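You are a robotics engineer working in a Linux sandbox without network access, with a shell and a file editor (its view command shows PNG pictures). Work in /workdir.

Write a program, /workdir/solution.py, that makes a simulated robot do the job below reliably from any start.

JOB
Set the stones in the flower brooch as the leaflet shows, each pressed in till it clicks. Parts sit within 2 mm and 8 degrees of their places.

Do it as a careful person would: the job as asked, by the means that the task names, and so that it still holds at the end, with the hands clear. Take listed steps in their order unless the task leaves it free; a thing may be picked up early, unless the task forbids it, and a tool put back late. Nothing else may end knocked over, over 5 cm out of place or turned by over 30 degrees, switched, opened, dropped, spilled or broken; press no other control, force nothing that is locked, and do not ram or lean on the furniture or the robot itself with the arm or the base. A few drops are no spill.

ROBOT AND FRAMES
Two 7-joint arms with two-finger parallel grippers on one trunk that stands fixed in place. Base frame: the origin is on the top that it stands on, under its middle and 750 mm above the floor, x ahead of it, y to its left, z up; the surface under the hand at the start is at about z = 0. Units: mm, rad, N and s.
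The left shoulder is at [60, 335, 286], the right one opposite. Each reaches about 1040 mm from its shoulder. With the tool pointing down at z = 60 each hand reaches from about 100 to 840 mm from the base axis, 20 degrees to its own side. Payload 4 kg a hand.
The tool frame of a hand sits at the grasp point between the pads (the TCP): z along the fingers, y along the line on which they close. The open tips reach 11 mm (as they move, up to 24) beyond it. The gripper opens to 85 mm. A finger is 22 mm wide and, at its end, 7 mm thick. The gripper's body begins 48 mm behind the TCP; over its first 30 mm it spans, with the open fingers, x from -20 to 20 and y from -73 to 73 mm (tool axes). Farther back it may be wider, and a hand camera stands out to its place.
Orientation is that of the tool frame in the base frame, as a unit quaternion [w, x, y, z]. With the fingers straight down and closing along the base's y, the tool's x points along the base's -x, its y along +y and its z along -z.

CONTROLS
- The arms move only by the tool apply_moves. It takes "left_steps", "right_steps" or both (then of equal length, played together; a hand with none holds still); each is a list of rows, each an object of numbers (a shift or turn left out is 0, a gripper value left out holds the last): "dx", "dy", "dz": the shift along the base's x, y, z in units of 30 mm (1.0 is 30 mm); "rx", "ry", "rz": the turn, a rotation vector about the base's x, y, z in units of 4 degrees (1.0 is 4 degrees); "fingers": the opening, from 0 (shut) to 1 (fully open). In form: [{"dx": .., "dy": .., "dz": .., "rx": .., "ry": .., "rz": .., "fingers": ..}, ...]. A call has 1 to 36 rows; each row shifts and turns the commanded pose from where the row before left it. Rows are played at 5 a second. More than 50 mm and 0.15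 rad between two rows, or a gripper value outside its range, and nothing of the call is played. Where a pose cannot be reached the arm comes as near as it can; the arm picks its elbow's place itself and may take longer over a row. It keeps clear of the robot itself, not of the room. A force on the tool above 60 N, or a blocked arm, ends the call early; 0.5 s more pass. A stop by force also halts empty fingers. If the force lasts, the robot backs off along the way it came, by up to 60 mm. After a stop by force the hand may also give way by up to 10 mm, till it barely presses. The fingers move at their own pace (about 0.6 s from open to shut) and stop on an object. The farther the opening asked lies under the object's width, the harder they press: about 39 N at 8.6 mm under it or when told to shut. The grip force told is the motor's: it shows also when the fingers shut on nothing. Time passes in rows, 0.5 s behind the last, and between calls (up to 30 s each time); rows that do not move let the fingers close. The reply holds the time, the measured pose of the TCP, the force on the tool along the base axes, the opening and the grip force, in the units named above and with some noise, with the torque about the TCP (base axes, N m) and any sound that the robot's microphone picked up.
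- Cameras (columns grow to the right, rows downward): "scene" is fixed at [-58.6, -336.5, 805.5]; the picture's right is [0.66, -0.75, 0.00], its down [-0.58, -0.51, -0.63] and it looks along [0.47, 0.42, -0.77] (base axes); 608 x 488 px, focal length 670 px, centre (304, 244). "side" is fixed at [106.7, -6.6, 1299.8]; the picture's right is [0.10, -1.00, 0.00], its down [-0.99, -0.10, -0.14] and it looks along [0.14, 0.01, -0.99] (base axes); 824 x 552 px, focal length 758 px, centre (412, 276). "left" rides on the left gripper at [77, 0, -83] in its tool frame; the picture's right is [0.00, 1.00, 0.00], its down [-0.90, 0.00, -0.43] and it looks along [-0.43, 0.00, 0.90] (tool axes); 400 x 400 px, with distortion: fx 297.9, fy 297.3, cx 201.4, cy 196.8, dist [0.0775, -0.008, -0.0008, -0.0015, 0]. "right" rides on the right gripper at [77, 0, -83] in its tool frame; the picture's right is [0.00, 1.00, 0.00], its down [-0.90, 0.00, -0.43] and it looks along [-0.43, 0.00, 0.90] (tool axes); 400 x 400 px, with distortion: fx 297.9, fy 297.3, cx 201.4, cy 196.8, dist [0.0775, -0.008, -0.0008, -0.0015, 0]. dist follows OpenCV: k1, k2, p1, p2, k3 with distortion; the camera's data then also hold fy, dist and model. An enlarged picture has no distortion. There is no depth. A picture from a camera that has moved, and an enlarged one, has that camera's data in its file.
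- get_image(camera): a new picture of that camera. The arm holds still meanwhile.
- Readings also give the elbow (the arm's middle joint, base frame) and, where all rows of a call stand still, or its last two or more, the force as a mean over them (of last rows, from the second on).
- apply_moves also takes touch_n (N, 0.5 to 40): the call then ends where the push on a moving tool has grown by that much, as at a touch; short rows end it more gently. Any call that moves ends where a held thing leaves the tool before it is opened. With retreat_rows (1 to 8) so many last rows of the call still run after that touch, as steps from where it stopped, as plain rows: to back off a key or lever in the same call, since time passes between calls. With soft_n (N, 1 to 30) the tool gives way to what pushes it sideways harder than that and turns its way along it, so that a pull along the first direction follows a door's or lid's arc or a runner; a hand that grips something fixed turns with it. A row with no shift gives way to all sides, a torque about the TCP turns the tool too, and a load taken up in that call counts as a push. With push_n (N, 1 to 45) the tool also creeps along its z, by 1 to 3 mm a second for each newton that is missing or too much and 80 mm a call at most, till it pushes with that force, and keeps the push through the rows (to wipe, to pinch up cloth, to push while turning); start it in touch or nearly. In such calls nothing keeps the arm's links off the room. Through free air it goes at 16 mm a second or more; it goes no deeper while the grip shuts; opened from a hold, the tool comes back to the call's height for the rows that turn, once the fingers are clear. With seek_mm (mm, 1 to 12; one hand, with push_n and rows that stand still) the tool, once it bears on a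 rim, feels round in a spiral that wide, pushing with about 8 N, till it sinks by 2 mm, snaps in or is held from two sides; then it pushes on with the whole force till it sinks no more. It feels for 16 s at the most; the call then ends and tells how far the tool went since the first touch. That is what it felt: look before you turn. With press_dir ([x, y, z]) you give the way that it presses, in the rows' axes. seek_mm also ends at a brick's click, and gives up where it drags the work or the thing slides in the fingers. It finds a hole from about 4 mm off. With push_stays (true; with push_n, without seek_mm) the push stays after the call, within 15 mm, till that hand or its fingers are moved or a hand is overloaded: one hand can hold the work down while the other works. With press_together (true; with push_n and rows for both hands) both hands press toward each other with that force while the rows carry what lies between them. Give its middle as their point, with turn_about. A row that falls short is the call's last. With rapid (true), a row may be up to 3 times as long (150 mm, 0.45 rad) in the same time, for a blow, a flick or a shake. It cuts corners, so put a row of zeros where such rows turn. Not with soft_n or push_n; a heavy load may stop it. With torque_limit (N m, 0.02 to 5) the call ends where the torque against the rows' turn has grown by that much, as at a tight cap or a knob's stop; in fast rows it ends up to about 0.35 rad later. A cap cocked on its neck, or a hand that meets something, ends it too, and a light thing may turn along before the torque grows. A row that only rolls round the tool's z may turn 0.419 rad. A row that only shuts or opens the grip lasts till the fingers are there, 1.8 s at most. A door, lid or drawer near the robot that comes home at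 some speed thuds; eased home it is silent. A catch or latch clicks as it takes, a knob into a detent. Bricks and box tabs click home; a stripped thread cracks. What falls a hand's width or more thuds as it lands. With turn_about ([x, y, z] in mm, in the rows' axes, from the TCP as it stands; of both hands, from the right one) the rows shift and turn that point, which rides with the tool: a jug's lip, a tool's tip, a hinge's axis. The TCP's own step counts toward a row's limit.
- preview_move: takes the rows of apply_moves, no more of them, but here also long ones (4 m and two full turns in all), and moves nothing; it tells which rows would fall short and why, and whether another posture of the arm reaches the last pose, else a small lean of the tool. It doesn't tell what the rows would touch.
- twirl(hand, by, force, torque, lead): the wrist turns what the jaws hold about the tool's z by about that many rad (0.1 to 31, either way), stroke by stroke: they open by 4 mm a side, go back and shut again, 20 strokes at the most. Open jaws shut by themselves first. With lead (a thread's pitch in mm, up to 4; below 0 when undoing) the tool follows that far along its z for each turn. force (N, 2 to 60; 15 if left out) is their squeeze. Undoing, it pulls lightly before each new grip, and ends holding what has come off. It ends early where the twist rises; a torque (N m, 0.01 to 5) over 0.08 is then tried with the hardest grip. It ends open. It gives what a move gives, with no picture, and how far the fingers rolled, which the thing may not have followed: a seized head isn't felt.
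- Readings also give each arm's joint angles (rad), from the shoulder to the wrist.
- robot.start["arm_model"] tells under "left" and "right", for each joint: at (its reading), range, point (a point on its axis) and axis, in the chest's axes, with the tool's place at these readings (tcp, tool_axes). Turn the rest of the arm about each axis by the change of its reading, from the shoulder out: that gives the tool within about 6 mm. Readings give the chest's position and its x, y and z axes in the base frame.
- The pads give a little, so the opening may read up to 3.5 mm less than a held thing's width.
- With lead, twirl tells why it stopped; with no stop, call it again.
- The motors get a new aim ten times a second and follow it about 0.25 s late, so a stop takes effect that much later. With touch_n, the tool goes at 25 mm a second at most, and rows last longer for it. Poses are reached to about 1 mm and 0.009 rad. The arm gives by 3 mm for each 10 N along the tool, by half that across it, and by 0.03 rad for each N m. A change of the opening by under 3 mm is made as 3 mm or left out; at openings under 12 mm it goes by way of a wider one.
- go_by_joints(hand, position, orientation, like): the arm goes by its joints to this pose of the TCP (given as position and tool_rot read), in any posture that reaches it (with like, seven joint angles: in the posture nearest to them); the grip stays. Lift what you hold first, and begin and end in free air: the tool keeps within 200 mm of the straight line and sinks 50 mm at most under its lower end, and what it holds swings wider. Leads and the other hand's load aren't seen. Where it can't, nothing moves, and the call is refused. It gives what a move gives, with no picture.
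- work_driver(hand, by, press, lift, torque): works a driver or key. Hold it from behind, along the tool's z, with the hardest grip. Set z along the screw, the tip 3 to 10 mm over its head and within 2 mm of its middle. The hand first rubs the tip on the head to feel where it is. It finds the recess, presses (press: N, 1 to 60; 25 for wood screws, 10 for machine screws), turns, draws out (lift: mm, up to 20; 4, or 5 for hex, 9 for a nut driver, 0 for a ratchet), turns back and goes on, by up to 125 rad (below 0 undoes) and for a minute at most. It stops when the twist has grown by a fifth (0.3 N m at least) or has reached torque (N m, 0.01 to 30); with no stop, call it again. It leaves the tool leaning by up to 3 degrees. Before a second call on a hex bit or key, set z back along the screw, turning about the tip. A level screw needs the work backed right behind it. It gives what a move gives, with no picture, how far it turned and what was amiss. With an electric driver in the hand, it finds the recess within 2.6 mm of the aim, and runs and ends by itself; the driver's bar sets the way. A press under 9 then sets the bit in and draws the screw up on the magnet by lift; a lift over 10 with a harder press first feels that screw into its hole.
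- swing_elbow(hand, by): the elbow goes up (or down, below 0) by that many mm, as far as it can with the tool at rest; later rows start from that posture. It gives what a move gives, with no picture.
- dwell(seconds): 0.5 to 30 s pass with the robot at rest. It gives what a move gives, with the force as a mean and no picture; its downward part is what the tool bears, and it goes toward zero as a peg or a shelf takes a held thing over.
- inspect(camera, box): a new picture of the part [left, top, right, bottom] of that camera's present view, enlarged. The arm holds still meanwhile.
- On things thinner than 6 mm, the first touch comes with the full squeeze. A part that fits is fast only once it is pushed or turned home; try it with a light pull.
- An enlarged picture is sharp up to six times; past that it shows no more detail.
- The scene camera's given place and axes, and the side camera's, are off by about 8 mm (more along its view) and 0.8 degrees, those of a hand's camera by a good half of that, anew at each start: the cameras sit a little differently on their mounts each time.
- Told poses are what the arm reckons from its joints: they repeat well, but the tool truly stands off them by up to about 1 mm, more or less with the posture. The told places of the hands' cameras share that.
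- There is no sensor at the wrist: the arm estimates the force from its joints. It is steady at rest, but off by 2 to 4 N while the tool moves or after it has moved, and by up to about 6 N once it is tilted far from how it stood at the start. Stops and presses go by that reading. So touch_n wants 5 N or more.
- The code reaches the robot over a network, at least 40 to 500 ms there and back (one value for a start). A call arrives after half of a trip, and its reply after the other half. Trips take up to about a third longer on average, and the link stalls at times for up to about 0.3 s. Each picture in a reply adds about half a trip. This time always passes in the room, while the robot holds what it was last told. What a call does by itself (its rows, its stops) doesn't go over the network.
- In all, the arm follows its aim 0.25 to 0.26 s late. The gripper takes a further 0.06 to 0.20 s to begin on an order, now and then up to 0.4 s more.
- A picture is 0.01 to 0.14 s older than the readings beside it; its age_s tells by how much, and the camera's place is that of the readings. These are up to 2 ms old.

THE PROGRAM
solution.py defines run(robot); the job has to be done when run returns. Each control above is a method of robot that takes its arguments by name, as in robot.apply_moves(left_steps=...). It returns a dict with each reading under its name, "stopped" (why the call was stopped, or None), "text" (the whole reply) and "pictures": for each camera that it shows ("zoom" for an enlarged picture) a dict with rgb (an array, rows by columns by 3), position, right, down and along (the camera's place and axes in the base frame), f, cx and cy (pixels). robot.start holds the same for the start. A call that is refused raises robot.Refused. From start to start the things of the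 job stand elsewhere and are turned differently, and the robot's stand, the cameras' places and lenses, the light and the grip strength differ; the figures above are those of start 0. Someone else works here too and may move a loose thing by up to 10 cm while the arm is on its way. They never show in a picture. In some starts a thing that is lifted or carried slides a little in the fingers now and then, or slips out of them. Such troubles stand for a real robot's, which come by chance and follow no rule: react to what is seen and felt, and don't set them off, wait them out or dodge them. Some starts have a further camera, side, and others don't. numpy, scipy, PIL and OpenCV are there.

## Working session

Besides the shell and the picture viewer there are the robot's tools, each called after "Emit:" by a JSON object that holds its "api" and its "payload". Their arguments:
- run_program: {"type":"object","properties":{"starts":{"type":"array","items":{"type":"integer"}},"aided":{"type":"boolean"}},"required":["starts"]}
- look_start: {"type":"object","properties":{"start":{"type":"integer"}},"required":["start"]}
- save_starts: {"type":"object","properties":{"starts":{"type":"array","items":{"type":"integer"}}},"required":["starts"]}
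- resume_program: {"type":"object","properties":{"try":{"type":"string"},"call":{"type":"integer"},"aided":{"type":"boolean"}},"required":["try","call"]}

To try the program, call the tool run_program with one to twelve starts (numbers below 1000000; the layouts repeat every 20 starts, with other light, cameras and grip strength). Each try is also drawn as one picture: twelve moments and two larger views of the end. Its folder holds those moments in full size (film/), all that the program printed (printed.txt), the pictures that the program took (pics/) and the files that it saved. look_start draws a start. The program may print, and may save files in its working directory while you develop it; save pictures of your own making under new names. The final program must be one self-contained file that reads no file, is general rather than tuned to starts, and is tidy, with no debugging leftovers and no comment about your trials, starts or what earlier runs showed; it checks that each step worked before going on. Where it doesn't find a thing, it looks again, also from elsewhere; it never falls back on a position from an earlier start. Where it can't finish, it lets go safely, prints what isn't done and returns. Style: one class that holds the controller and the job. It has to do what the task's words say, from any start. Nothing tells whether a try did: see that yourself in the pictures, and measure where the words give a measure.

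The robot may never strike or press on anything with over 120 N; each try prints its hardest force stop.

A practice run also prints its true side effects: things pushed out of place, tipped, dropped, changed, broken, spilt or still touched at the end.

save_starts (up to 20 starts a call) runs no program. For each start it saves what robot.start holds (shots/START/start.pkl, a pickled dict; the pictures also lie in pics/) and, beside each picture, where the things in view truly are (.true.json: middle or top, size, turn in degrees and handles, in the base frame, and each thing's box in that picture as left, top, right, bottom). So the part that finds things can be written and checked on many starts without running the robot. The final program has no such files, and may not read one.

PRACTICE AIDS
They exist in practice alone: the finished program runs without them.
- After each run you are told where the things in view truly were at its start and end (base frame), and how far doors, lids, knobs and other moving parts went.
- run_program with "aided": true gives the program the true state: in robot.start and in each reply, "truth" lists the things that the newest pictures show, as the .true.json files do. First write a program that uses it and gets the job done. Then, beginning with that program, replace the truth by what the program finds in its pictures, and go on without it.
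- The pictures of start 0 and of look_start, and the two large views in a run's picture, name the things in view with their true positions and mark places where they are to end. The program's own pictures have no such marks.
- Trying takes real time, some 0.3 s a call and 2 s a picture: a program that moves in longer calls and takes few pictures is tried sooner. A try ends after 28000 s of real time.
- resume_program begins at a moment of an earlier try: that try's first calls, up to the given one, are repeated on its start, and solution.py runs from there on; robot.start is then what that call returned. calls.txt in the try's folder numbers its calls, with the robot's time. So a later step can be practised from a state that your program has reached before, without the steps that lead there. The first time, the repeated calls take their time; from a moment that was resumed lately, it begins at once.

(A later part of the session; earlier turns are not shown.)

```bash
cd /workdir; ls dev runs; wc -l dev/*.py; cat dev/core.py
```

```text
dev:
ba.pkl
ba.py
ba2.py
cams.pkl
core.py
f_c0.png
f_c1.png
f_c2.png
f_l0.png
f_l1.png
f_l2.png
f_l3.png
f_p0.png
f_p1.png
f_p2.png
f_p3.png
g0.png
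g1.png
g4.png
g6.png
geo.py
harness.py
lib.py
m_scene0.png
m_scene1.png
main_collect.py
mast.py
mont.py
prof.py
prof2.py
truth.py
v.png
v2.png

runs:
002_start0
003_start0
004_start0
005_start0
006_start0
007_start13
   32 dev/ba.py
   29 dev/ba2.py
  763 dev/core.py
   19 dev/geo.py
   55 dev/harness.py
   47 dev/lib.py
   12 dev/main_collect.py
   29 dev/mast.py
    8 dev/mont.py
   47 dev/prof.py
   32 dev/prof2.py
   10 dev/truth.py
 1083 total
"""Sets the stones of the flower brooch in the order and places that the leaflet shows.

Lengths are in mm and angles in degrees. A hand's pose is [x, y, z, yaw, pitch] of the point
between its fingertips; the pitch leans the wrist toward the yaw's direction, away from the camera.
"""
import itertools
from types import SimpleNamespace

import cv2
import numpy as np
from scipy.optimize import least_squares
from scipy.spatial.transform import Rotation

UP = np.array([0.0, 0.0, 1.0])

# The robot.
SIDE = {"left": 1, "right": -1}
SHOULDER = np.array([60.0, 335.0, 286.0])
UPPER_ARM, FOREARM, WRIST_TO_TIPS, TCP_TO_TIPS = 421.0, 314.0, 333.5, 24.0
CAMERA = np.array([77.0, 0.0, -107.0])
CAMERA_AXES = Rotation.from_euler("YZ", [-25.6, 90], degrees=True).as_matrix()
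PARK = np.array([300.0, 370.0, 290.0, 40.0, 0.0])
PITCH_RANGE = (-47, 57)
FULL_OPENING = 85.0

# The work board, in the axes of the block on it; the leaflet leans back behind its far edge.
BOARD_MIDDLE, BOARD_HALF, BOARD_TOP = np.array([10.5, 0.0]), np.array([130.0, 250.0]), 12.0
BLOCK_HALF, BLOCK_TOP = np.array([71.8, 56.9]), 28.0
SCREWS = np.array([[x * 63.8, y * 48.9, 28.3] for x, y in ((-1, -1), (-1, 1), (1, 1), (1, -1))])
NEST = np.array([15.0, 0.0, BLOCK_TOP])
LEAFLET_FOOT, LEAFLET_LEAN = 160.0, np.radians(25.0)

# The stones: half length and half width, hues, and heights above the flat back.
STONE_HALF = {"pink": (9.0, 9.0), "purple": (9.0, 9.0), "amber": (11.0, 11.0), "green": (14.0, 7.8)}
STONE_HUE = {"pink": (305, 358), "purple": (248, 300), "amber": (28, 68), "green": (105, 172)}
STONE_HEIGHT, GIRDLE_MIDDLE = 12.5, 4.8

# The settings in the leaflet's order: stone, place from the flower's middle (the stem points
# along -x) and height of the rim. A stone's back rests CATCH_DEPTH below the rim until it clicks.
PETAL_RING = 28.75
SETTINGS = (
    [("pink", PETAL_RING * np.array([np.cos(a), np.sin(a)]), 7.3) for a in np.radians([30, 150, 270])]
    + [("purple", PETAL_RING * np.array([np.cos(a), np.sin(a)]), 7.3) for a in np.radians([90, 210, 330])]
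    + [("amber", np.zeros(2), 10.3), ("green", np.array([-57.75, -20.8]), 7.3)]
)
CATCH_DEPTH, SEAT_DEPTH = 2.7, 4.0


class BroochSetter:
    """The controller of both arms and the job."""

    def __init__(self, robot):
        self.robot = robot
        self.reply = robot.start
        self.snaps = 0
        self.pose, self.aim = {}, {}
        for hand in SIDE:
            tips, rot = self.measured(hand)
            self.aim[hand] = (tips, rot)
            self.pose[hand] = np.r_[tips, np.degrees(np.arctan2(-rot[0, 1], rot[1, 1])), 0.0]
        self.opening = dict.fromkeys(SIDE, FULL_OPENING)
        self.mount = {hand: np.zeros(6) for hand in SIDE}
        self.gains = {hand: np.ones(3, np.float32) for hand in SIDE}
        self.hand = None
        self.blocks = {}
        self.block = None
        self.frame = None
        self.leaflet_foot = LEAFLET_FOOT
        self.loose = []
        self.cups = [SimpleNamespace(kind=kind, place=place, rim=rim, filled=False, name=f"{kind} stone {n + 1}")
                     for n, (kind, place, rim) in enumerate(SETTINGS)]

    # ---------------------------------------------------------------- geometry

    @staticmethod
    def unit(vectors):
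        return vectors / np.maximum(np.linalg.norm(vectors, axis=-1, keepdims=True), 1e-9)

    @staticmethod
    def turn(yaw):
        return Rotation.from_euler("z", yaw, degrees=True).as_matrix()

    @staticmethod
    def heading(vector):
        return np.degrees(np.arctan2(vector[..., 1], vector[..., 0]))

    @staticmethod
    def wrap(angle, period=360.0):
        return (angle + period / 2) % period - period / 2

    @staticmethod
    def tilt(rot):
        return float(np.degrees(np.arccos(np.clip(rot[2, 2], -1, 1))))

    @staticmethod
    def tool_axes(poses):
        return Rotation.from_euler("ZY", np.asarray(poses)[..., 3:] + [0, 180], degrees=True).as_matrix()

    @staticmethod
    def body(rot, origin):
        return SimpleNamespace(rot=np.array(rot, float), origin=np.array(origin, float))

    @staticmethod
    def to_world(body, points):
        return np.asarray(points) @ body.rot.T + body.origin

    @staticmethod
    def to_body(body, points):
        return (np.asarray(points) - body.origin) @ body.rot

    @staticmethod
    def stone_rings(kind):
        """The corners of a stone, as five rings of twelve from its back up to its table."""
        half = np.array(STONE_HALF[kind])
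        angles = np.radians(np.arange(12) * 30.0)
        circle = np.c_[np.cos(angles), np.sin(angles)]
        profile = ((half - 1.2, 0.0), (half, 1.2), (half, 8.45), (0.84 * half, 10.8), (0.52 * half, STONE_HEIGHT))
        return np.array([np.c_[circle * size, np.full(12, z)] for size, z in profile])

    def stone_middle(self, stone):
        return self.to_world(stone, UP * STONE_HEIGHT / 2)

    def cup_point(self, cup, above_rim=0.0):
        return self.to_world(self.frame, np.r_[cup.place, cup.rim + above_rim])

    def support_height(self, point):
        """The top of the block, the board or the table under a point."""
        local = self.to_body(self.block, point)[:2]
        if (np.abs(local) < BLOCK_HALF).all():
            return BLOCK_TOP
        return BOARD_TOP if (np.abs(local - BOARD_MIDDLE) < BOARD_HALF).all() else 0.0

    # ---------------------------------------------------------------- clearance and reach

    def distance(self, points):
        """How far points are from the fixture, the leaflet, the robot's stand and the stones."""
        def prism(across, z, top):
            above = z - top
            return np.hypot(np.maximum(across, 0), np.maximum(above, 0)) + np.minimum(np.maximum(across, above), 0)

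        def rectangle(offsets, half):
            out = np.abs(offsets) - half
            return np.linalg.norm(np.maximum(out, 0), axis=-1) + np.minimum(out.max(-1), 0)

        shape, points = points.shape[:-1], points.reshape(-1, 3)
        x, y, z = points.T
        local = self.to_body(self.block, points)
        gap = np.min([
            z,
            prism(rectangle(local[:, :2] - BOARD_MIDDLE, BOARD_HALF), z, BOARD_TOP),
            prism(rectangle(local[:, :2], BLOCK_HALF), z, BLOCK_TOP),
            (self.leaflet_foot - local[:, 0]) * np.cos(LEAFLET_LEAN) + z * np.sin(LEAFLET_LEAN),
            prism(np.hypot(x, y) - 52, z, 85),
            prism(rectangle(points[:, :2] - [-12, 0], [92, 30]), np.abs(z - 92), 13),
            np.hypot(x + (z - 100) * 0.25, y) - 22,
            prism(np.hypot(x - SHOULDER[0], np.abs(y) - SHOULDER[1]) - 60, z, 340),
        ], axis=0)
        low = np.flatnonzero(z < 75)
        near, gaps = self.to_body(self.frame, points[low]), [gap[low]]
        for cup in self.cups:
            half = np.array(STONE_HALF[cup.kind][::-1])
            offsets = near[:, :2] - cup.place
            radius = np.linalg.norm(offsets, axis=1)
            across = radius - radius / np.maximum(np.linalg.norm(offsets / half, axis=1), 1e-6)
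            gaps.append(prism(across - 3.0, near[:, 2], cup.rim))
            if cup.filled:
                above_back = near[:, 2] - cup.rim + SEAT_DEPTH
                gaps.append(prism(across + 0.5 * np.clip(above_back - 8.45, 0, 4), above_back, STONE_HEIGHT))
        for stone in self.loose:
            gaps.append(np.linalg.norm(points[low] - stone.middle, axis=1) - STONE_HALF[stone.kind][0] - 2.5)
        gap[low] = np.min(gaps, axis=0)
        return gap.reshape(shape)

    @staticmethod
    def hand_hull(opening):
        """Points on the outside of a hand, from its fingertips, and the margin that each needs."""
        half = opening / 2
        pads = [(x, half + y, 0) for x in (-11, -5.5, 0, 5.5, 11) for y in (0, 3.3, 6.6)]
        pads += [(x, half + y, back) for x in (-11, 11) for y in (0, 6.6) for back in (5, 11, 20, 30)]
        pads += [(x, half + 12, back) for x in (-8, 0, 8) for back in (6, 14, 28)]
        rest = [(x, half + y, back) for x in (-14, 14) for y, back in ((0, 40), (24, 42), (32, 52))]
        rest += [(x, y, back) for x in (-20, 20) for y in (0, 25, 45, 60 + opening / 6) for back in (72, 87, 102)]
        rest += [(x, y, back) for x, y, backs in (
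            (62, 15, (108, 135)), (80, 15, (100,)), (97, 15, (127,)), (-54, 16, (101, 122, 144)), (-36, 16, (101,)),
            (78, 47, (146, 196)), (78, 0, (146, 196))) for back in backs]
        rest += [(radius * np.cos(a), radius * np.sin(a), back) for a in np.radians(np.arange(0, 181, 36))
                 for radius, back in ((39, 112), (40, 150), (47, 200), (47, 260), (47, 330))]
        points = np.array(pads + rest, float) * [1, 1, -1]
        margins = np.r_[np.zeros(len(pads)), np.full(len(rest), 6.0)]
        return np.vstack([points, points * [1, -1, 1]]), np.tile(margins, 2)

    def clearance(self, poses, opening, load=None):
        """The least gap of the hand, and of the points that it carries, at each pose."""
        poses = np.atleast_2d(poses)
        points, margins = self.hand_hull(opening)
        if load is not None:
            points, margins = np.vstack([points, load]), np.r_[margins, np.zeros(len(load))]
        world = points @ self.tool_axes(poses).transpose(0, 2, 1) + poses[:, None, :3]
        return (self.distance(world) - margins).min(axis=1)

    def posture(self, hand, poses):
        """The poses with the yaw that the last joint allows, and the strain of each (1 at a limit)."""
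        poses = np.array(np.atleast_2d(poses), float)
        rot = self.tool_axes(poses)
        span = poses[:, :3] - WRIST_TO_TIPS * rot[:, :, 2] - SHOULDER * [1, SIDE[hand], 1]
        length = np.linalg.norm(span, axis=1, keepdims=True)
        along = span / length
        ahead = (UPPER_ARM ** 2 - FOREARM ** 2 + length ** 2) / (2 * length)
        elbow = along * ahead + self.unit(UP - along * along[:, 2:]) * np.sqrt(np.maximum(UPPER_ARM ** 2 - ahead ** 2, 0))
        to_elbow = np.einsum("ni,nij->nj", self.unit(elbow - span), rot)
        roll = SIDE[hand] * self.heading(to_elbow) % 360
        bend = np.degrees(np.arccos(np.clip(-to_elbow[:, 2], -1, 1)))
        middle = self.heading(span) + SIDE[hand] * roll
        poses[:, 3] = middle + self.wrap(poses[:, 3] - middle)
        slack = np.min([(length[:, 0] - 255) / 60, (700 - length[:, 0]) / 60, (170 - np.abs(roll - 180)) / 30,
                        (bend - 3) / 15, (114 - bend) / 12], axis=0)
        return poses, np.maximum(1 - slack, 0)

    def backed_off(self, pose, height):
        """The pose drawn back along the fingers until the tips are at that height."""
        along = self.tool_axes(pose)[:, 2]
        return np.r_[pose[:3] + along * max(height - pose[2], 0) / along[2], pose[3:]]

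    @staticmethod
    def between(start, goal, step, turn):
        change = goal - start
        angle = np.hypot(*change[3:])
        length = np.linalg.norm(change[:3]) + np.radians(angle) * TCP_TO_TIPS
        count = int(np.ceil(max(length / step, angle / turn, 1e-6)))
        return start + np.outer(np.arange(1, count + 1) / count, change)

    def route(self, start, goal, opening, load=None):
        """Waypoints from one pose to another over the lowest free height, or None."""
        for height in (60, 85, 130, 200):
            out, back = self.backed_off(start, height), self.backed_off(goal, height)
            ends = np.vstack([self.between(start, out, 8, 8), self.between(goal, back, 8, 8)])
            if self.clearance(ends, opening).min() < min(self.clearance([start, goal], opening).min(), 1.0) - 0.5:
                return None
            hub = np.r_[self.block.origin[:2], max(out[2], back[2]), (out[3] + back[3]) / 2, 0.0]
            for middle in ([], [hub])[:1 if height < 130 else 2]:
                stops = [out] + middle + [back]
                line = np.vstack([out] + [self.between(a, b, 12, 6) for a, b in zip(stops, stops[1:])])
                if self.clearance(line, opening, load).min() > 5:
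                    return stops + [goal]
        return None

    # ---------------------------------------------------------------- motion

    def measured(self, hand):
        w, x, y, z = self.reply[hand + "_tool_rot"]
        rot = Rotation.from_quat([x, y, z, w]).as_matrix()
        return np.array(self.reply[hand + "_position"]) + TCP_TO_TIPS * rot[:, 2], rot

    def rows(self, hand, waypoints, step, turn, rest=0):
        """The rows that lead from the commanded pose through the waypoints."""
        (tips, rot), pose, rows = self.aim[hand], self.pose[hand], []
        for goal in waypoints:
            for target in self.between(pose, goal, step, turn):
                new = self.tool_axes(target)
                shift = (target[:3] - tips - TCP_TO_TIPS * (new[:, 2] - rot[:, 2])) / 30
                spin = Rotation.from_matrix(new @ rot.T).as_rotvec(degrees=True) / 4
                if np.abs(np.r_[shift, spin]).max() > 1e-3:
                    rows.append(dict(zip(("dx", "dy", "dz", "rx", "ry", "rz"), np.r_[shift, spin].tolist())))
                    tips, rot = target[:3], new
            if rows and rows[-1]:
                rows += [{}] * rest
            pose = goal
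        return rows

    def play(self, hand, rows, **options):
        """Plays rows and counts the clicks that are heard. False if they were stopped."""
        for first in range(0, len(rows), 36):
            self.reply = self.robot.apply_moves(**{hand + "_steps": rows[first:first + 36]}, **options)
            heard = [line for line in self.reply["text"].splitlines() if line.startswith("heard")]
            self.snaps += any("snap" in line or "click" in line for line in heard)
            if self.reply["stopped"]:
                return False
        return True

    def take_up_pose(self, hand):
        """Makes the measured pose the one that further moves start from."""
        tips, rot = self.aim[hand] = self.measured(hand)
        yaw = self.pose[hand][3] + self.wrap(self.heading(rot[:, 1]) - 90 - self.pose[hand][3])
        self.pose[hand] = np.r_[tips, yaw, np.degrees(np.arctan2(rot[2, 0], -rot[2, 2]))]

    def move(self, hand, waypoints, step=42.0, **options):
        """Follows waypoints. True if the hand got to the last one."""
        start, goal = self.pose[hand], np.array(waypoints[-1], float)
        done = True
        for waypoint in (waypoints if options else [None]):
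< truncated lines 347-568 >
...    if self.solve_mount(hand, sightings) < 0.5 and len(sightings) >= 5:
                    self.blocks[hand] = self.block
                    return True
        return False

    def get_bearings(self):
        """Finds the block, calibrates both hand cameras on it and measures the frame."""
        for hand in ("right", "left"):
            self.use(hand)
            self.set_fingers(hand, FULL_OPENING)
            for x, y in ((340, 40), (260, 160), (400, 160), (200, 0)):
                self.move(hand, [self.camera_pose(np.array([x, SIDE[hand] * y, 0.0]), 450, SIDE[hand] * 1.0, 25, 25)])
                block = self.spot_block(self.look(hand))
                if block is None:
                    continue
                self.block = block
                self.frame = self.body(block.rot, self.to_world(block, NEST))
                if self.calibrate(hand):
                    break
            else:
                raise RuntimeError(f"the {hand} hand's camera did not find the brooch's block")
        self.frame = self.body(self.block.rot, self.to_world(self.block, NEST))

    # ---------------------------------------------------------------- fitting shapes to edges

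    def edge_profiles(self, view, image, points, tangents, reach):
        """What the image shows across each edge, with the normals and offsets that were scanned."""
        normals = self.unit(np.cross(tangents, points - view.eye))
        offsets = np.linspace(-reach, reach, 25)
        scan = points[:, None] + offsets[:, None] * normals[:, None]
        profiles = np.mean([self.sample(view, image, scan + along * tangents[:, None]) for along in (-0.35, 0, 0.35)], axis=0)
        pixels = self.project(view, points)
        inside = ((pixels > 3) & (pixels < np.array(image.shape[1::-1]) - 4)).all(axis=1)
        return normals, offsets, profiles, inside

    def fit_edges(self, body, find_edges, reaches, stiffness):
        """Shifts and turns a body until its edges lie on those found in the pictures."""
        body, total = self.body(body.rot, body.origin), np.zeros(6)
        for reach in reaches:
            points, normals, offsets, weights = find_edges(body, reach)
            system = np.c_[normals, np.cross(points - body.origin, normals)]
            change, trust = np.zeros(6), weights
            for _ in range(4):
                weighted = system.T * trust
                change = np.linalg.solve(weighted @ system + np.diag(stiffness), weighted @ offsets - stiffness * total)
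                trust = weights / (1 + ((offsets - system @ change) / (0.25 * reach)) ** 2)
            total += change
            body = self.body(Rotation.from_rotvec(change[3:]).as_matrix() @ body.rot, body.origin + change[:3])
        body.support = float(trust.sum())
        return body

    def frame_edges(self, view, frame, reach):
        """Where the settings' outlines pass from gold to the block behind them."""
        angles = np.radians(np.arange(0, 360, 7.5))
        circle = np.c_[np.cos(angles), np.sin(angles)]
        eye, points, tangents = self.to_body(frame, view.eye), [], []
        for cup in self.cups:
            for wall, height, far in ((3.2, cup.rim - 0.5, True), (2.55, 0.3, False)):
                half = np.add(STONE_HALF[cup.kind][::-1], wall)
                ring = np.c_[cup.place + circle * half, np.full(len(circle), height)]
                facing = ((ring - eye)[:, :2] * circle / half).sum(axis=1) > 0
                points.append(ring[facing == far])
                tangents.append(np.c_[circle[:, ::-1] * half * [-1, 1], np.zeros(len(circle))][facing == far])
        points, tangents = self.to_world(frame, np.vstack(points)), self.unit(np.vstack(tangents)) @ frame.rot.T
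        normals, offsets, profiles, inside = self.edge_profiles(view, view.gold, points, -tangents, reach)
        falls = np.maximum(-np.diff(profiles, axis=1), 0)
        found = falls @ (offsets[1:] + offsets[:-1]) / 2 / (falls.sum(axis=1) + 1e-6)
        weights = np.clip(profiles[:, :3].mean(axis=1) - profiles[:, -3:].mean(axis=1) - 0.4, 0, 1) / 0.6
        return points, normals, found, weights * inside * self.in_sight(view, points)

    def in_sight(self, view, points):
        """Which points of the frame are hidden neither by the fingers nor by stones in it."""
        slopes = (self.project(view, points) - view.centre) / view.f
        seen = (slopes[:, 1] < 0.04) | (np.abs(slopes[:, 0]) > 0.22 + 1.2 * np.maximum(slopes[:, 1] - 0.2, 0))
        sight = self.unit(view.eye - points)
        for cup in self.cups:
            if cup.filled:
                offsets = self.cup_point(cup, 2.0) - points
                miss = np.linalg.norm(np.cross(offsets, sight), axis=1)
                seen &= miss > STONE_HALF[cup.kind][1] + 2.0
        return seen

    def measure_frame(self, hand, point, radius):
        """Measures the frame, which has some play in its nest. False if it is not seen there."""
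        view = self.look(hand, point, radius)
        view.gold = self.goldness(view)
        nominal = self.body(self.block.rot, self.to_world(self.block, NEST))
        frame = self.fit_edges(nominal, lambda body, reach: self.frame_edges(view, body, reach),
                               (3.0, 2.0, 1.5, 1.0, 0.8), np.array([0.02, 0.02, 3.0, 3e4, 3e4, 30.0]))
        if frame.support < 15:
            return False
        self.frame = frame
        return True

    def stone_edges(self, views, kind, stone, reach):
        """Where the pictures show the visible edges of a stone's facets."""
        rings = self.stone_rings(kind)
        following = np.roll(rings, -1, axis=1)
        facets = np.cross(following[:-1] - rings[:-1], rings[1:] - rings[:-1])
        found = []
        for view in views:
            eye = self.to_body(stone, view.eye)
            front = (self.unit(eye - rings[:-1]) * self.unit(facets)).sum(axis=2) > 0
            ribs = front | np.roll(front, 1, axis=1)
            ribs[0] = False
            front = np.vstack([np.full(12, eye[2] < 0), front, np.full(12, eye[2] > STONE_HEIGHT)])
            hoops = front[:-1] | front[1:]
            starts = self.to_world(stone, np.vstack([rings[hoops], rings[:-1][ribs]]))
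            ends = self.to_world(stone, np.vstack([following[hoops], rings[1:][ribs]]))
            points = np.vstack([starts + part * (ends - starts) for part in (0.3, 0.7)])
            tangents = np.tile(self.unit(ends - starts), (2, 1))
            normals, offsets, profiles, inside = self.edge_profiles(view, view.shades, points, tangents, reach)
            lag = max(1, round(0.12 / (offsets[1] - offsets[0])))
            contrast = np.linalg.norm(profiles[:, 2 * lag:] - profiles[:, :-2 * lag], axis=2)
            offsets = offsets[lag:-lag]
            best = (np.sqrt(contrast) * np.exp(-0.5 * (offsets / reach) ** 2)).argmax(axis=1)
            strength = contrast[np.arange(len(best)), best]
            weights = np.clip(strength / view.grain - 2.5, 0, 4) / 4
            found.append((points, normals, offsets[best], weights * inside))
        return [np.concatenate(part) for part in zip(*found)]

    def track_stone(self, views, kind, stone, reaches=(1.6, 1.2, 0.8, 0.6, 0.4, 0.3), stiffness=(0.05,) * 3 + (2.0,) * 3):
        """Refines a stone's pose; its merit tells how much of its facet pattern the pictures bear out."""
        for view in views:
            if not hasattr(view, "shades"):
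                view.shades = cv2.GaussianBlur(np.sqrt(view.rgb + 4), (0, 0), 0.8)
                view.grain = max(np.median(np.linalg.norm(view.shades[:, 3:] - view.shades[:, :-3], axis=2)), 0.03)
        stone = self.fit_edges(stone, lambda body, reach: self.stone_edges(views, kind, body, reach), reaches, np.array(stiffness))
        _, _, offsets, weights = self.stone_edges(views, kind, stone, 0.6)
        hits = weights * np.exp(-0.5 * (offsets / 0.15) ** 2)
        stone.kind, stone.merit = kind, float((hits - 0.15).sum()) / len(views)
        return stone

    def stone_outline(self, view, kind, near):
        """The convex outline, in pixels, of the patch of that colour nearest to a point, or None."""
        scale = view.f / np.linalg.norm(near - view.eye)
        mask = cv2.morphologyEx(self.colour_mask(view, kind), cv2.MORPH_OPEN, np.ones((3, 3), np.uint8))
        mask = cv2.morphologyEx(mask, cv2.MORPH_CLOSE, np.ones((7, 7), np.uint8))
        contours = [c for c in cv2.findContours(mask, cv2.RETR_EXTERNAL, cv2.CHAIN_APPROX_SIMPLE)[0]
                    if cv2.contourArea(c) > 60 * scale ** 2]
        pixel = tuple(self.project(view, near).tolist())
        if not contours:
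            return None
        return cv2.convexHull(max(contours, key=lambda c: cv2.pointPolygonTest(c, pixel, True)))[:, 0].astype(float)

    def stone_pose(self, views, kind, near):
        """The pose of a stone that lies any way up near a point, or None."""
        normals, limits = [], []
        ways = np.c_[np.cos(np.arange(32) * np.pi / 16), np.sin(np.arange(32) * np.pi / 16)]
        for view in views:
            outline = self.stone_outline(view, kind, near)
            if outline is None:
                return None
            extent = ((outline - view.centre) @ ways.T).max(axis=0) / view.f
            planes = self.unit(np.c_[ways, -extent]) @ view.axes.T
            normals.append(planes)
            limits.append(planes @ view.eye)
        normals, limits = np.vstack(normals), np.concatenate(limits)
        spins = range(0, 180 if kind == "green" else 30, 10)
        angles = np.array(list(itertools.product(range(0, 360, 15), range(0, 181, 15), spins)), float)
        rots = Rotation.from_euler("ZYZ", angles, degrees=True).as_matrix()
        corners = self.stone_rings(kind).reshape(-1, 3)
        rest = np.array([limits - (corners @ (normals @ rot).T).max(axis=0) for rot in rots])
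        origins = rest @ np.linalg.pinv(normals).T
        misfits = np.sqrt(1 + ((rest - origins @ normals.T) / 0.2) ** 2).mean(axis=1)
        fits = []
        for low, high in ((0, 0), (15, 60), (75, 105), (120, 165), (180, 180)):
            group = np.flatnonzero((angles[:, 1] >= low) & (angles[:, 1] <= high))
            chosen = []
            for index in group[np.argsort(misfits[group])]:
                if all(np.abs(np.abs(rots[index].T @ rots[other]).diagonal()).min() < 0.99 for other in chosen):
                    chosen.append(index)
                    fits.append(self.track_stone(views, kind, self.body(rots[index], origins[index])))
                    if len(chosen) == 3:
                        break
        return max(fits, key=lambda stone: stone.merit)

    # ---------------------------------------------------------------- finding the loose stones

    def spot_stones(self, view):
        """The patches of a stone's colour and size in a wide view."""
        found = []
        for kind in STONE_HALF:
            mask = cv2.morphologyEx(self.colour_mask(view, kind), cv2.MORPH_CLOSE, np.ones((3, 3), np.uint8))
            for contour in cv2.findContours(mask, cv2.RETR_EXTERNAL, cv2.CHAIN_APPROX_NONE)[0]:
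                pixel, radius = cv2.minEnclosingCircle(contour)
                if min(pixel) < radius or max(pixel) > mask.shape[0] - 1 - radius:
                    continue
                height = self.support_height(self.on_level(view, pixel, BOARD_TOP + 7))
                middle = self.on_level(view, pixel, height + 7)
                scale = ((middle - view.eye) @ view.axes[:, 2]) / view.f
                area = cv2.contourArea(cv2.convexHull(contour)) * scale ** 2
                local = self.to_body(self.block, middle)
                in_frame = min(np.linalg.norm((middle - self.cup_point(cup))[:2]) - (17 if kind == "amber" else 9)
                               for cup in self.cups + self.cups[6:7] if kind == "amber" or cup is self.cups[6] or cup.filled)
                if 70 < area < 750 and radius * scale < 21 and local[0] < LEAFLET_FOOT + 45 and (in_frame > 0 or False):
                    found.append(SimpleNamespace(kind=kind, middle=middle, area=area, doubts=0))
        return found

    def note_stones(self, view):
        """Brings the list of loose stones up to date with a wide view."""
        for stone in self.spot_stones(view):
            twins = [other for other in self.loose
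                     if other.kind == stone.kind and np.linalg.norm((other.middle - stone.middle)[:2]) < 14]
            if twins:
                twins[0].middle = stone.middle
            else:
                self.loose.append(stone)

    def survey(self, hand, shift=0.0):
        """Looks down on a hand's half of the table from high up."""
        self.use(hand)
        self.set_fingers(hand, 0.0)
        x, y = self.block.origin[:2]
        for ahead in (x + 140 - shift, 170 + shift):
            point = np.array([ahead, y / 2 + SIDE[hand] * (130 + shift), 0.0])
            pose = self.camera_pose(point, 430, SIDE[hand] * shift, 25, 25)
            if self.travel(hand, self.posture(hand, pose)[0][0]):
                self.note_stones(self.look(hand))

    def examine(self, hand, spot):
        """Looks closely at a spotted stone from two places. Gives its pose, or None."""
        middle = spot.middle
        options = []
        for yaw, pitch in itertools.product(range(0, 360, 15), (0, 15, -12, 28)):
            pair, strain = self.posture(hand, [self.camera_pose(middle, 180, yaw, pitch, 0),
                                               self.camera_pose(middle, 195, yaw, pitch, 35)])
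            eyes = pair[:, :3] + self.tool_axes(pair) @ CAMERA
            sight = middle + self.unit(eyes - middle)[:, None] * np.arange(12, 150, 6)[:, None]
            hidden = max(0, 11 - self.distance(sight).min())
            if strain.max() < 1 and abs(pair[0, 3] - pair[1, 3]) < 1:
                options.append((strain.max() * 2 + abs(pitch) / 20 + hidden / 3 + abs(pair[0, 3] - self.pose[hand][3]) / 200, pair))
        self.set_fingers(hand, 60.0)
        free = (pair for _, pair in sorted(options, key=lambda option: option[0]) if self.clearance(pair, 60.0).min() > 8)
        for pair in itertools.islice(free, 10):
            if self.plan_path(hand, pair, 60.0) and self.travel(hand, pair[0]):
                break
        else:
            return None
        wide = self.look(hand)
        seen = [other for other in self.spot_stones(wide) if other.kind == spot.kind]
        nearest = min(seen, key=lambda other: np.linalg.norm(other.middle - middle), default=None)
        self.note_stones(wide)
        if nearest is None or np.linalg.norm(nearest.middle - middle) > 14:
            return None
        middle = nearest.middle
        self.loose = [other for other in self.loose if np.linalg.norm(other.middle - middle) > 8]
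        views = [self.look(hand, middle, 21)]
        if not self.travel(hand, pair[1]):
            return None
        views.append(self.look(hand, middle, 21))
        return self.stone_pose(views, spot.kind, middle)
```

```bash
cd /workdir; sed -n 272,505p dev/core.py
```

```text
        for first in range(0, len(rows), 36):
            self.reply = self.robot.apply_moves(**{hand + "_steps": rows[first:first + 36]}, **options)
            heard = [line for line in self.reply["text"].splitlines() if line.startswith("heard")]
            self.snaps += any("snap" in line or "click" in line for line in heard)
            if self.reply["stopped"]:
                return False
        return True

    def take_up_pose(self, hand):
        """Makes the measured pose the one that further moves start from."""
        tips, rot = self.aim[hand] = self.measured(hand)
        yaw = self.pose[hand][3] + self.wrap(self.heading(rot[:, 1]) - 90 - self.pose[hand][3])
        self.pose[hand] = np.r_[tips, yaw, np.degrees(np.arctan2(rot[2, 0], -rot[2, 2]))]

    def move(self, hand, waypoints, step=42.0, **options):
        """Follows waypoints. True if the hand got to the last one."""
        start, goal = self.pose[hand], np.array(waypoints[-1], float)
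        done = True
        for waypoint in (waypoints if options else [None]):
            done = done and self.play(hand, self.rows(hand, waypoints, step, 7.5, rest=0 if options else 1), **options)
        tips, rot = self.measured(hand)
        self.pose[hand], self.aim[hand] = goal, (goal[:3], self.tool_axes(goal))
        off_axes = np.degrees(Rotation.from_matrix(rot @ self.tool_axes(goal).T).magnitude())
        if done and np.linalg.norm(tips - goal[:3]) < 3 and off_axes < 2:
            return True
        line = np.vstack([self.between(a, b, 20, 10) for a, b in zip([start] + waypoints, waypoints)])
        miss = np.linalg.norm(line[:, :3] - tips, axis=1) + 50 * np.linalg.norm(self.tool_axes(line) - rot, axis=(1, 2))
        self.pose[hand] = line[miss.argmin()]
        self.take_up_pose(hand)
        return False

    def can_follow(self, hand, waypoints):
        """Asks the robot whether the arm gets through the waypoints from where it stands."""
        for step, turn in ((45, 15), (90, 30), (200, 60)):
            rows = self.rows(hand, waypoints, step, turn)
            if len(rows) <= 36:
                break
        try:
            return not rows or "every row is in reach" in self.robot.preview_move(**{hand + "_steps": rows})["text"]
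        except self.robot.Refused:
            return False

    def plan_path(self, hand, goals, opening, load=None):
        """Waypoints through the goals that are free and in reach, or None."""
        path = [self.pose[hand]]
        for goal in goals:
            leg = self.route(path[-1], goal, opening, load)
            if leg is None:
                return None
            path += leg
        return path[1:] if self.can_follow(hand, path[1:]) else None

    def travel(self, hand, goal, load=None):
        """Goes to a pose by a free route. True on arrival."""
        path = self.route(self.pose[hand], goal, self.opening[hand], load)
        return path is not None and self.move(hand, path, 42.0 if load is None else 28.0)

    def set_fingers(self, hand, opening):
        if abs(opening - self.opening[hand]) > 0.5:
            self.opening[hand] = opening
            self.play(hand, [{"fingers": float(np.clip(opening / FULL_OPENING, 0, 1))}, {}])
        return self.reply[hand + "_grip_width"]

    def park(self, hand):
        """Lifts a hand clear and takes it to its own side."""
        goal = PARK * [1, SIDE[hand], 1, SIDE[hand], 1]
        if np.abs(self.pose[hand] - goal).max() < 1:
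            return
        lifted = self.backed_off(self.pose[hand], 150)
        if not self.move(hand, [lifted, goal]):
            self.move(hand, [self.backed_off(self.pose[hand], 200)])
            self.reset_posture(hand, goal)

    def reset_posture(self, hand, goal):
        rot = self.tool_axes(goal)
        x, y, z, w = Rotation.from_matrix(rot).as_quat()
        try:
            self.reply = self.robot.go_by_joints(
                hand=hand, position=(goal[:3] - TCP_TO_TIPS * rot[:, 2]).tolist(), orientation=[w, x, y, z],
                like=[-0.15, 0.0, 0.0, 2.0, 0.0, 1.15, 2.6])
            self.pose[hand] = goal
        except self.robot.Refused:
            pass
        self.take_up_pose(hand)

    def use(self, hand):
        """Parks the other hand, and takes over this one's measure of the fixture."""
        for other in SIDE:
            if other != hand:
                self.park(other)
        self.hand = hand
        self.block = self.blocks.get(hand, self.block)

    # ---------------------------------------------------------------- pictures

    def mounted(self, view, mount):
        """The view with the camera's place corrected for how it sits on the hand."""
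        view.axes = view.told_axes @ Rotation.from_rotvec(mount[:3]).as_matrix()
        view.eye = view.told_eye + view.told_axes @ mount[3:]
        return view

    def look(self, hand, point=None, radius=0.0):
        """A picture from a hand: all that it sees, or enlarged around a point."""
        lens = self.robot.start["pictures"][hand]
        size = lens["rgb"].shape[0]
        box = [0, 0, size, size]
        if point is not None:
            tips, rot = self.measured(hand)
            view = self.mounted(SimpleNamespace(told_axes=rot @ CAMERA_AXES, told_eye=tips + rot @ CAMERA), self.mount[hand])
            ray = (point - view.eye) @ view.axes
            side = int(np.clip(2 * radius * lens["f"] / max(ray[2], 1), size / 6 + 1, size))
            slope = ray[:2] / max(ray[2], 1)
            middle = slope * (1 + lens["dist"][0] * min(slope @ slope, 1)) * lens["f"] + [lens["cx"], lens["cy"]]
            left, top = (int(value) for value in np.clip(middle - side / 2, 0, size - side))
            box = [left, top, left + side, top + side]
        picture = self.robot.inspect(camera=hand, box=box)["pictures"]["zoom"]
        rgb = picture["rgb"].astype(np.float32)
        if point is None and hand not in self.blocks:
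            lit = rgb[(rgb.min(axis=2) > 40) & (rgb.max(axis=2) < 240)]
            if len(lit):
                self.gains[hand] = 1 / np.median(lit / lit.mean(axis=1, keepdims=True), axis=0)
        axes = Rotation.from_matrix(np.c_[picture["right"], picture["down"], picture["along"]]).as_matrix()
        view = SimpleNamespace(rgb=cv2.GaussianBlur(rgb * self.gains[hand], (0, 0), 0.8), f=picture["f"],
                               centre=np.array([picture["cx"], picture["cy"]]) - 0.5,
                               told_axes=axes, told_eye=np.array(picture["position"], float))
        return self.mounted(view, self.mount[hand])

    @staticmethod
    def project(view, points):
        rays = (points - view.eye) @ view.axes
        return rays[..., :2] / np.maximum(rays[..., 2:], 1e-3) * view.f + view.centre

    def rays(self, view, pixels):
        slopes = (np.asarray(pixels, float) - view.centre) / view.f
        return self.unit(np.concatenate([slopes, np.ones_like(slopes[..., :1])], axis=-1) @ view.axes.T)

    def on_level(self, view, pixel, height):
        ray = self.rays(view, pixel)
        return view.eye + ray * (height - view.eye[2]) / min(ray[2], -1e-3)

    def sample(self, view, image, points):
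        pixels = self.project(view, points).astype(np.float32)
        return cv2.remap(image, pixels[..., 0], pixels[..., 1], cv2.INTER_LINEAR, borderMode=cv2.BORDER_REPLICATE)

    @staticmethod
    def level_grid(xs, ys, height):
        x, y = np.meshgrid(xs, ys)
        return np.dstack([x, y, np.full_like(x, height)])

    @staticmethod
    def goldness(view):
        red, blue = view.rgb[..., 0], view.rgb[..., 2]
        return np.clip(((red - blue) / (red + 10) - 0.2) / 0.25, 0, 1)

    @staticmethod
    def colour_mask(view, kind):
        hue, saturation, value = cv2.split(cv2.cvtColor(view.rgb, cv2.COLOR_RGB2HSV))
        low, high = STONE_HUE[kind]
        vivid = saturation * value / (value + 12) > (0.38 if kind == "amber" else 0.27)
        return ((hue > low) & (hue < high) & vivid).astype(np.uint8)

    def camera_pose(self, point, distance, yaw, pitch, slant):
        """The pose from which the camera sees a point that far off, slanted toward the fingers."""
        rot = self.tool_axes([0, 0, 0, yaw, pitch])
        ray = np.array([-np.sin(np.radians(slant)), 0, np.cos(np.radians(slant))])
        return np.r_[point - rot @ (CAMERA + distance * ray), yaw, pitch]

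    # ---------------------------------------------------------------- the block, and the cameras' mounts

    def spot_block(self, view):
        """The pale block with the gold frame on the dark board, roughly, or None."""
        xs, ys = np.arange(-20.0, 620, 2), np.arange(-400.0, 400, 2)
        grid = self.level_grid(xs, ys, BLOCK_TOP + 2)
        image = self.sample(view, np.dstack([np.log(view.rgb.mean(axis=2) + 10), self.goldness(view)]), grid)
        patch = self.level_grid(np.arange(-92.0, 93, 2), np.arange(-92.0, 93, 2), 0.0)
        best = (0.6, None)
        for yaw in range(0, 360, 5):
            local = (patch @ self.turn(yaw))[..., :2]
            gold = np.any([np.linalg.norm((local - NEST[:2] - cup.place) / np.add(STONE_HALF[cup.kind][::-1], 3), axis=2) < 1
                           for cup in self.cups], axis=0)
            template = np.dstack([(np.abs(local) < BLOCK_HALF).all(axis=2), gold]).astype(np.float32)
            _, score, _, (column, row) = cv2.minMaxLoc(cv2.matchTemplate(image, template, cv2.TM_CCOEFF_NORMED))
            if score > best[0]:
                best = (score, self.body(self.turn(yaw), [xs[column] + 92, ys[row] + 92, 0.0]))
        return best[1]

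    def find_screws(self, view):
        """The pixels of the block's four screw heads."""
        steps, options = np.arange(-20, 20, 0.2), []
        for screw in self.to_world(self.block, SCREWS):
            grid = self.level_grid(steps, steps, 0.0) + screw
            patch = cv2.GaussianBlur(np.log(self.sample(view, view.rgb, grid) + 10), (0, 0), 1.2)
            dy, dx = np.gradient(patch, axis=(0, 1))
            votes = np.zeros(patch.shape[:2], np.float32)
            for angle in np.radians(np.arange(0, 360, 10)):
                way = np.array([np.cos(angle), np.sin(angle)], np.float32)
                edge = np.linalg.norm(dx * way[0] + dy * way[1], axis=2)
                votes += cv2.warpAffine(edge / (edge + 0.03), np.c_[np.eye(2), -17.5 * way], votes.shape) / 36
            peaks = []
            for _ in range(3):
                _, score, _, (column, row) = cv2.minMaxLoc(votes)
                rows, columns = np.nonzero(votes > 0.9 * score)
                close = np.hypot(rows - row, columns - column) < 5
                weights = votes[rows, columns][close] - 0.9 * score + 1e-9
                peaks.append((score, np.average(grid[rows[close], columns[close]], axis=0, weights=weights)))
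                cv2.circle(votes, (column, row), 12, 0, -1)
            options.append(peaks)
        model = SCREWS[:, 0] + 1j * SCREWS[:, 1]

        def merit(choice):
            found = np.array([point[0] + 1j * point[1] for _, point in choice])
            found -= found.mean()
            misfit = np.abs(found - model * np.vdot(model, found) / np.vdot(model, model)).max()
            return sum(score for score, _ in choice) - 0.3 * misfit

        return self.project(view, np.array([point for _, point in max(itertools.product(*options), key=merit)]))

    def solve_mount(self, hand, sightings):
        """Fits the camera's mount and the block's place to sightings of the screws; gives the misfit."""
        def misfit(values):
            block = self.body(self.turn(values[6]), values[7:])
            errors = [(self.project(self.mounted(view, values[:6]), self.to_world(block, SCREWS)) - pixels) * 250 / view.f
                      for view, pixels in sightings]
            return np.r_[np.ravel(errors), values[:3] * 10, values[3:6] * 0.02, values[9] * 0.5]

        guess = np.r_[self.mount[hand], self.heading(self.block.rot[:, 0]), self.block.origin]
        fit = least_squares(misfit, guess, loss="soft_l1", f_scale=0.3, x_scale="jac")
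        self.mount[hand], self.block = fit.x[:6], self.body(self.turn(fit.x[6]), fit.x[7:])
        return np.percentile(np.abs(fit.fun[:-7]), 80)

    def calibrate(self, hand):
        """Looks at the block from several sides until the camera's mount is known."""
        sightings = []
        for yaw, pitch, distance in ((0, 25, 300), (0, -12, 240), (90, 10, 230), (180, 25, 240), (180, -10, 260),
```

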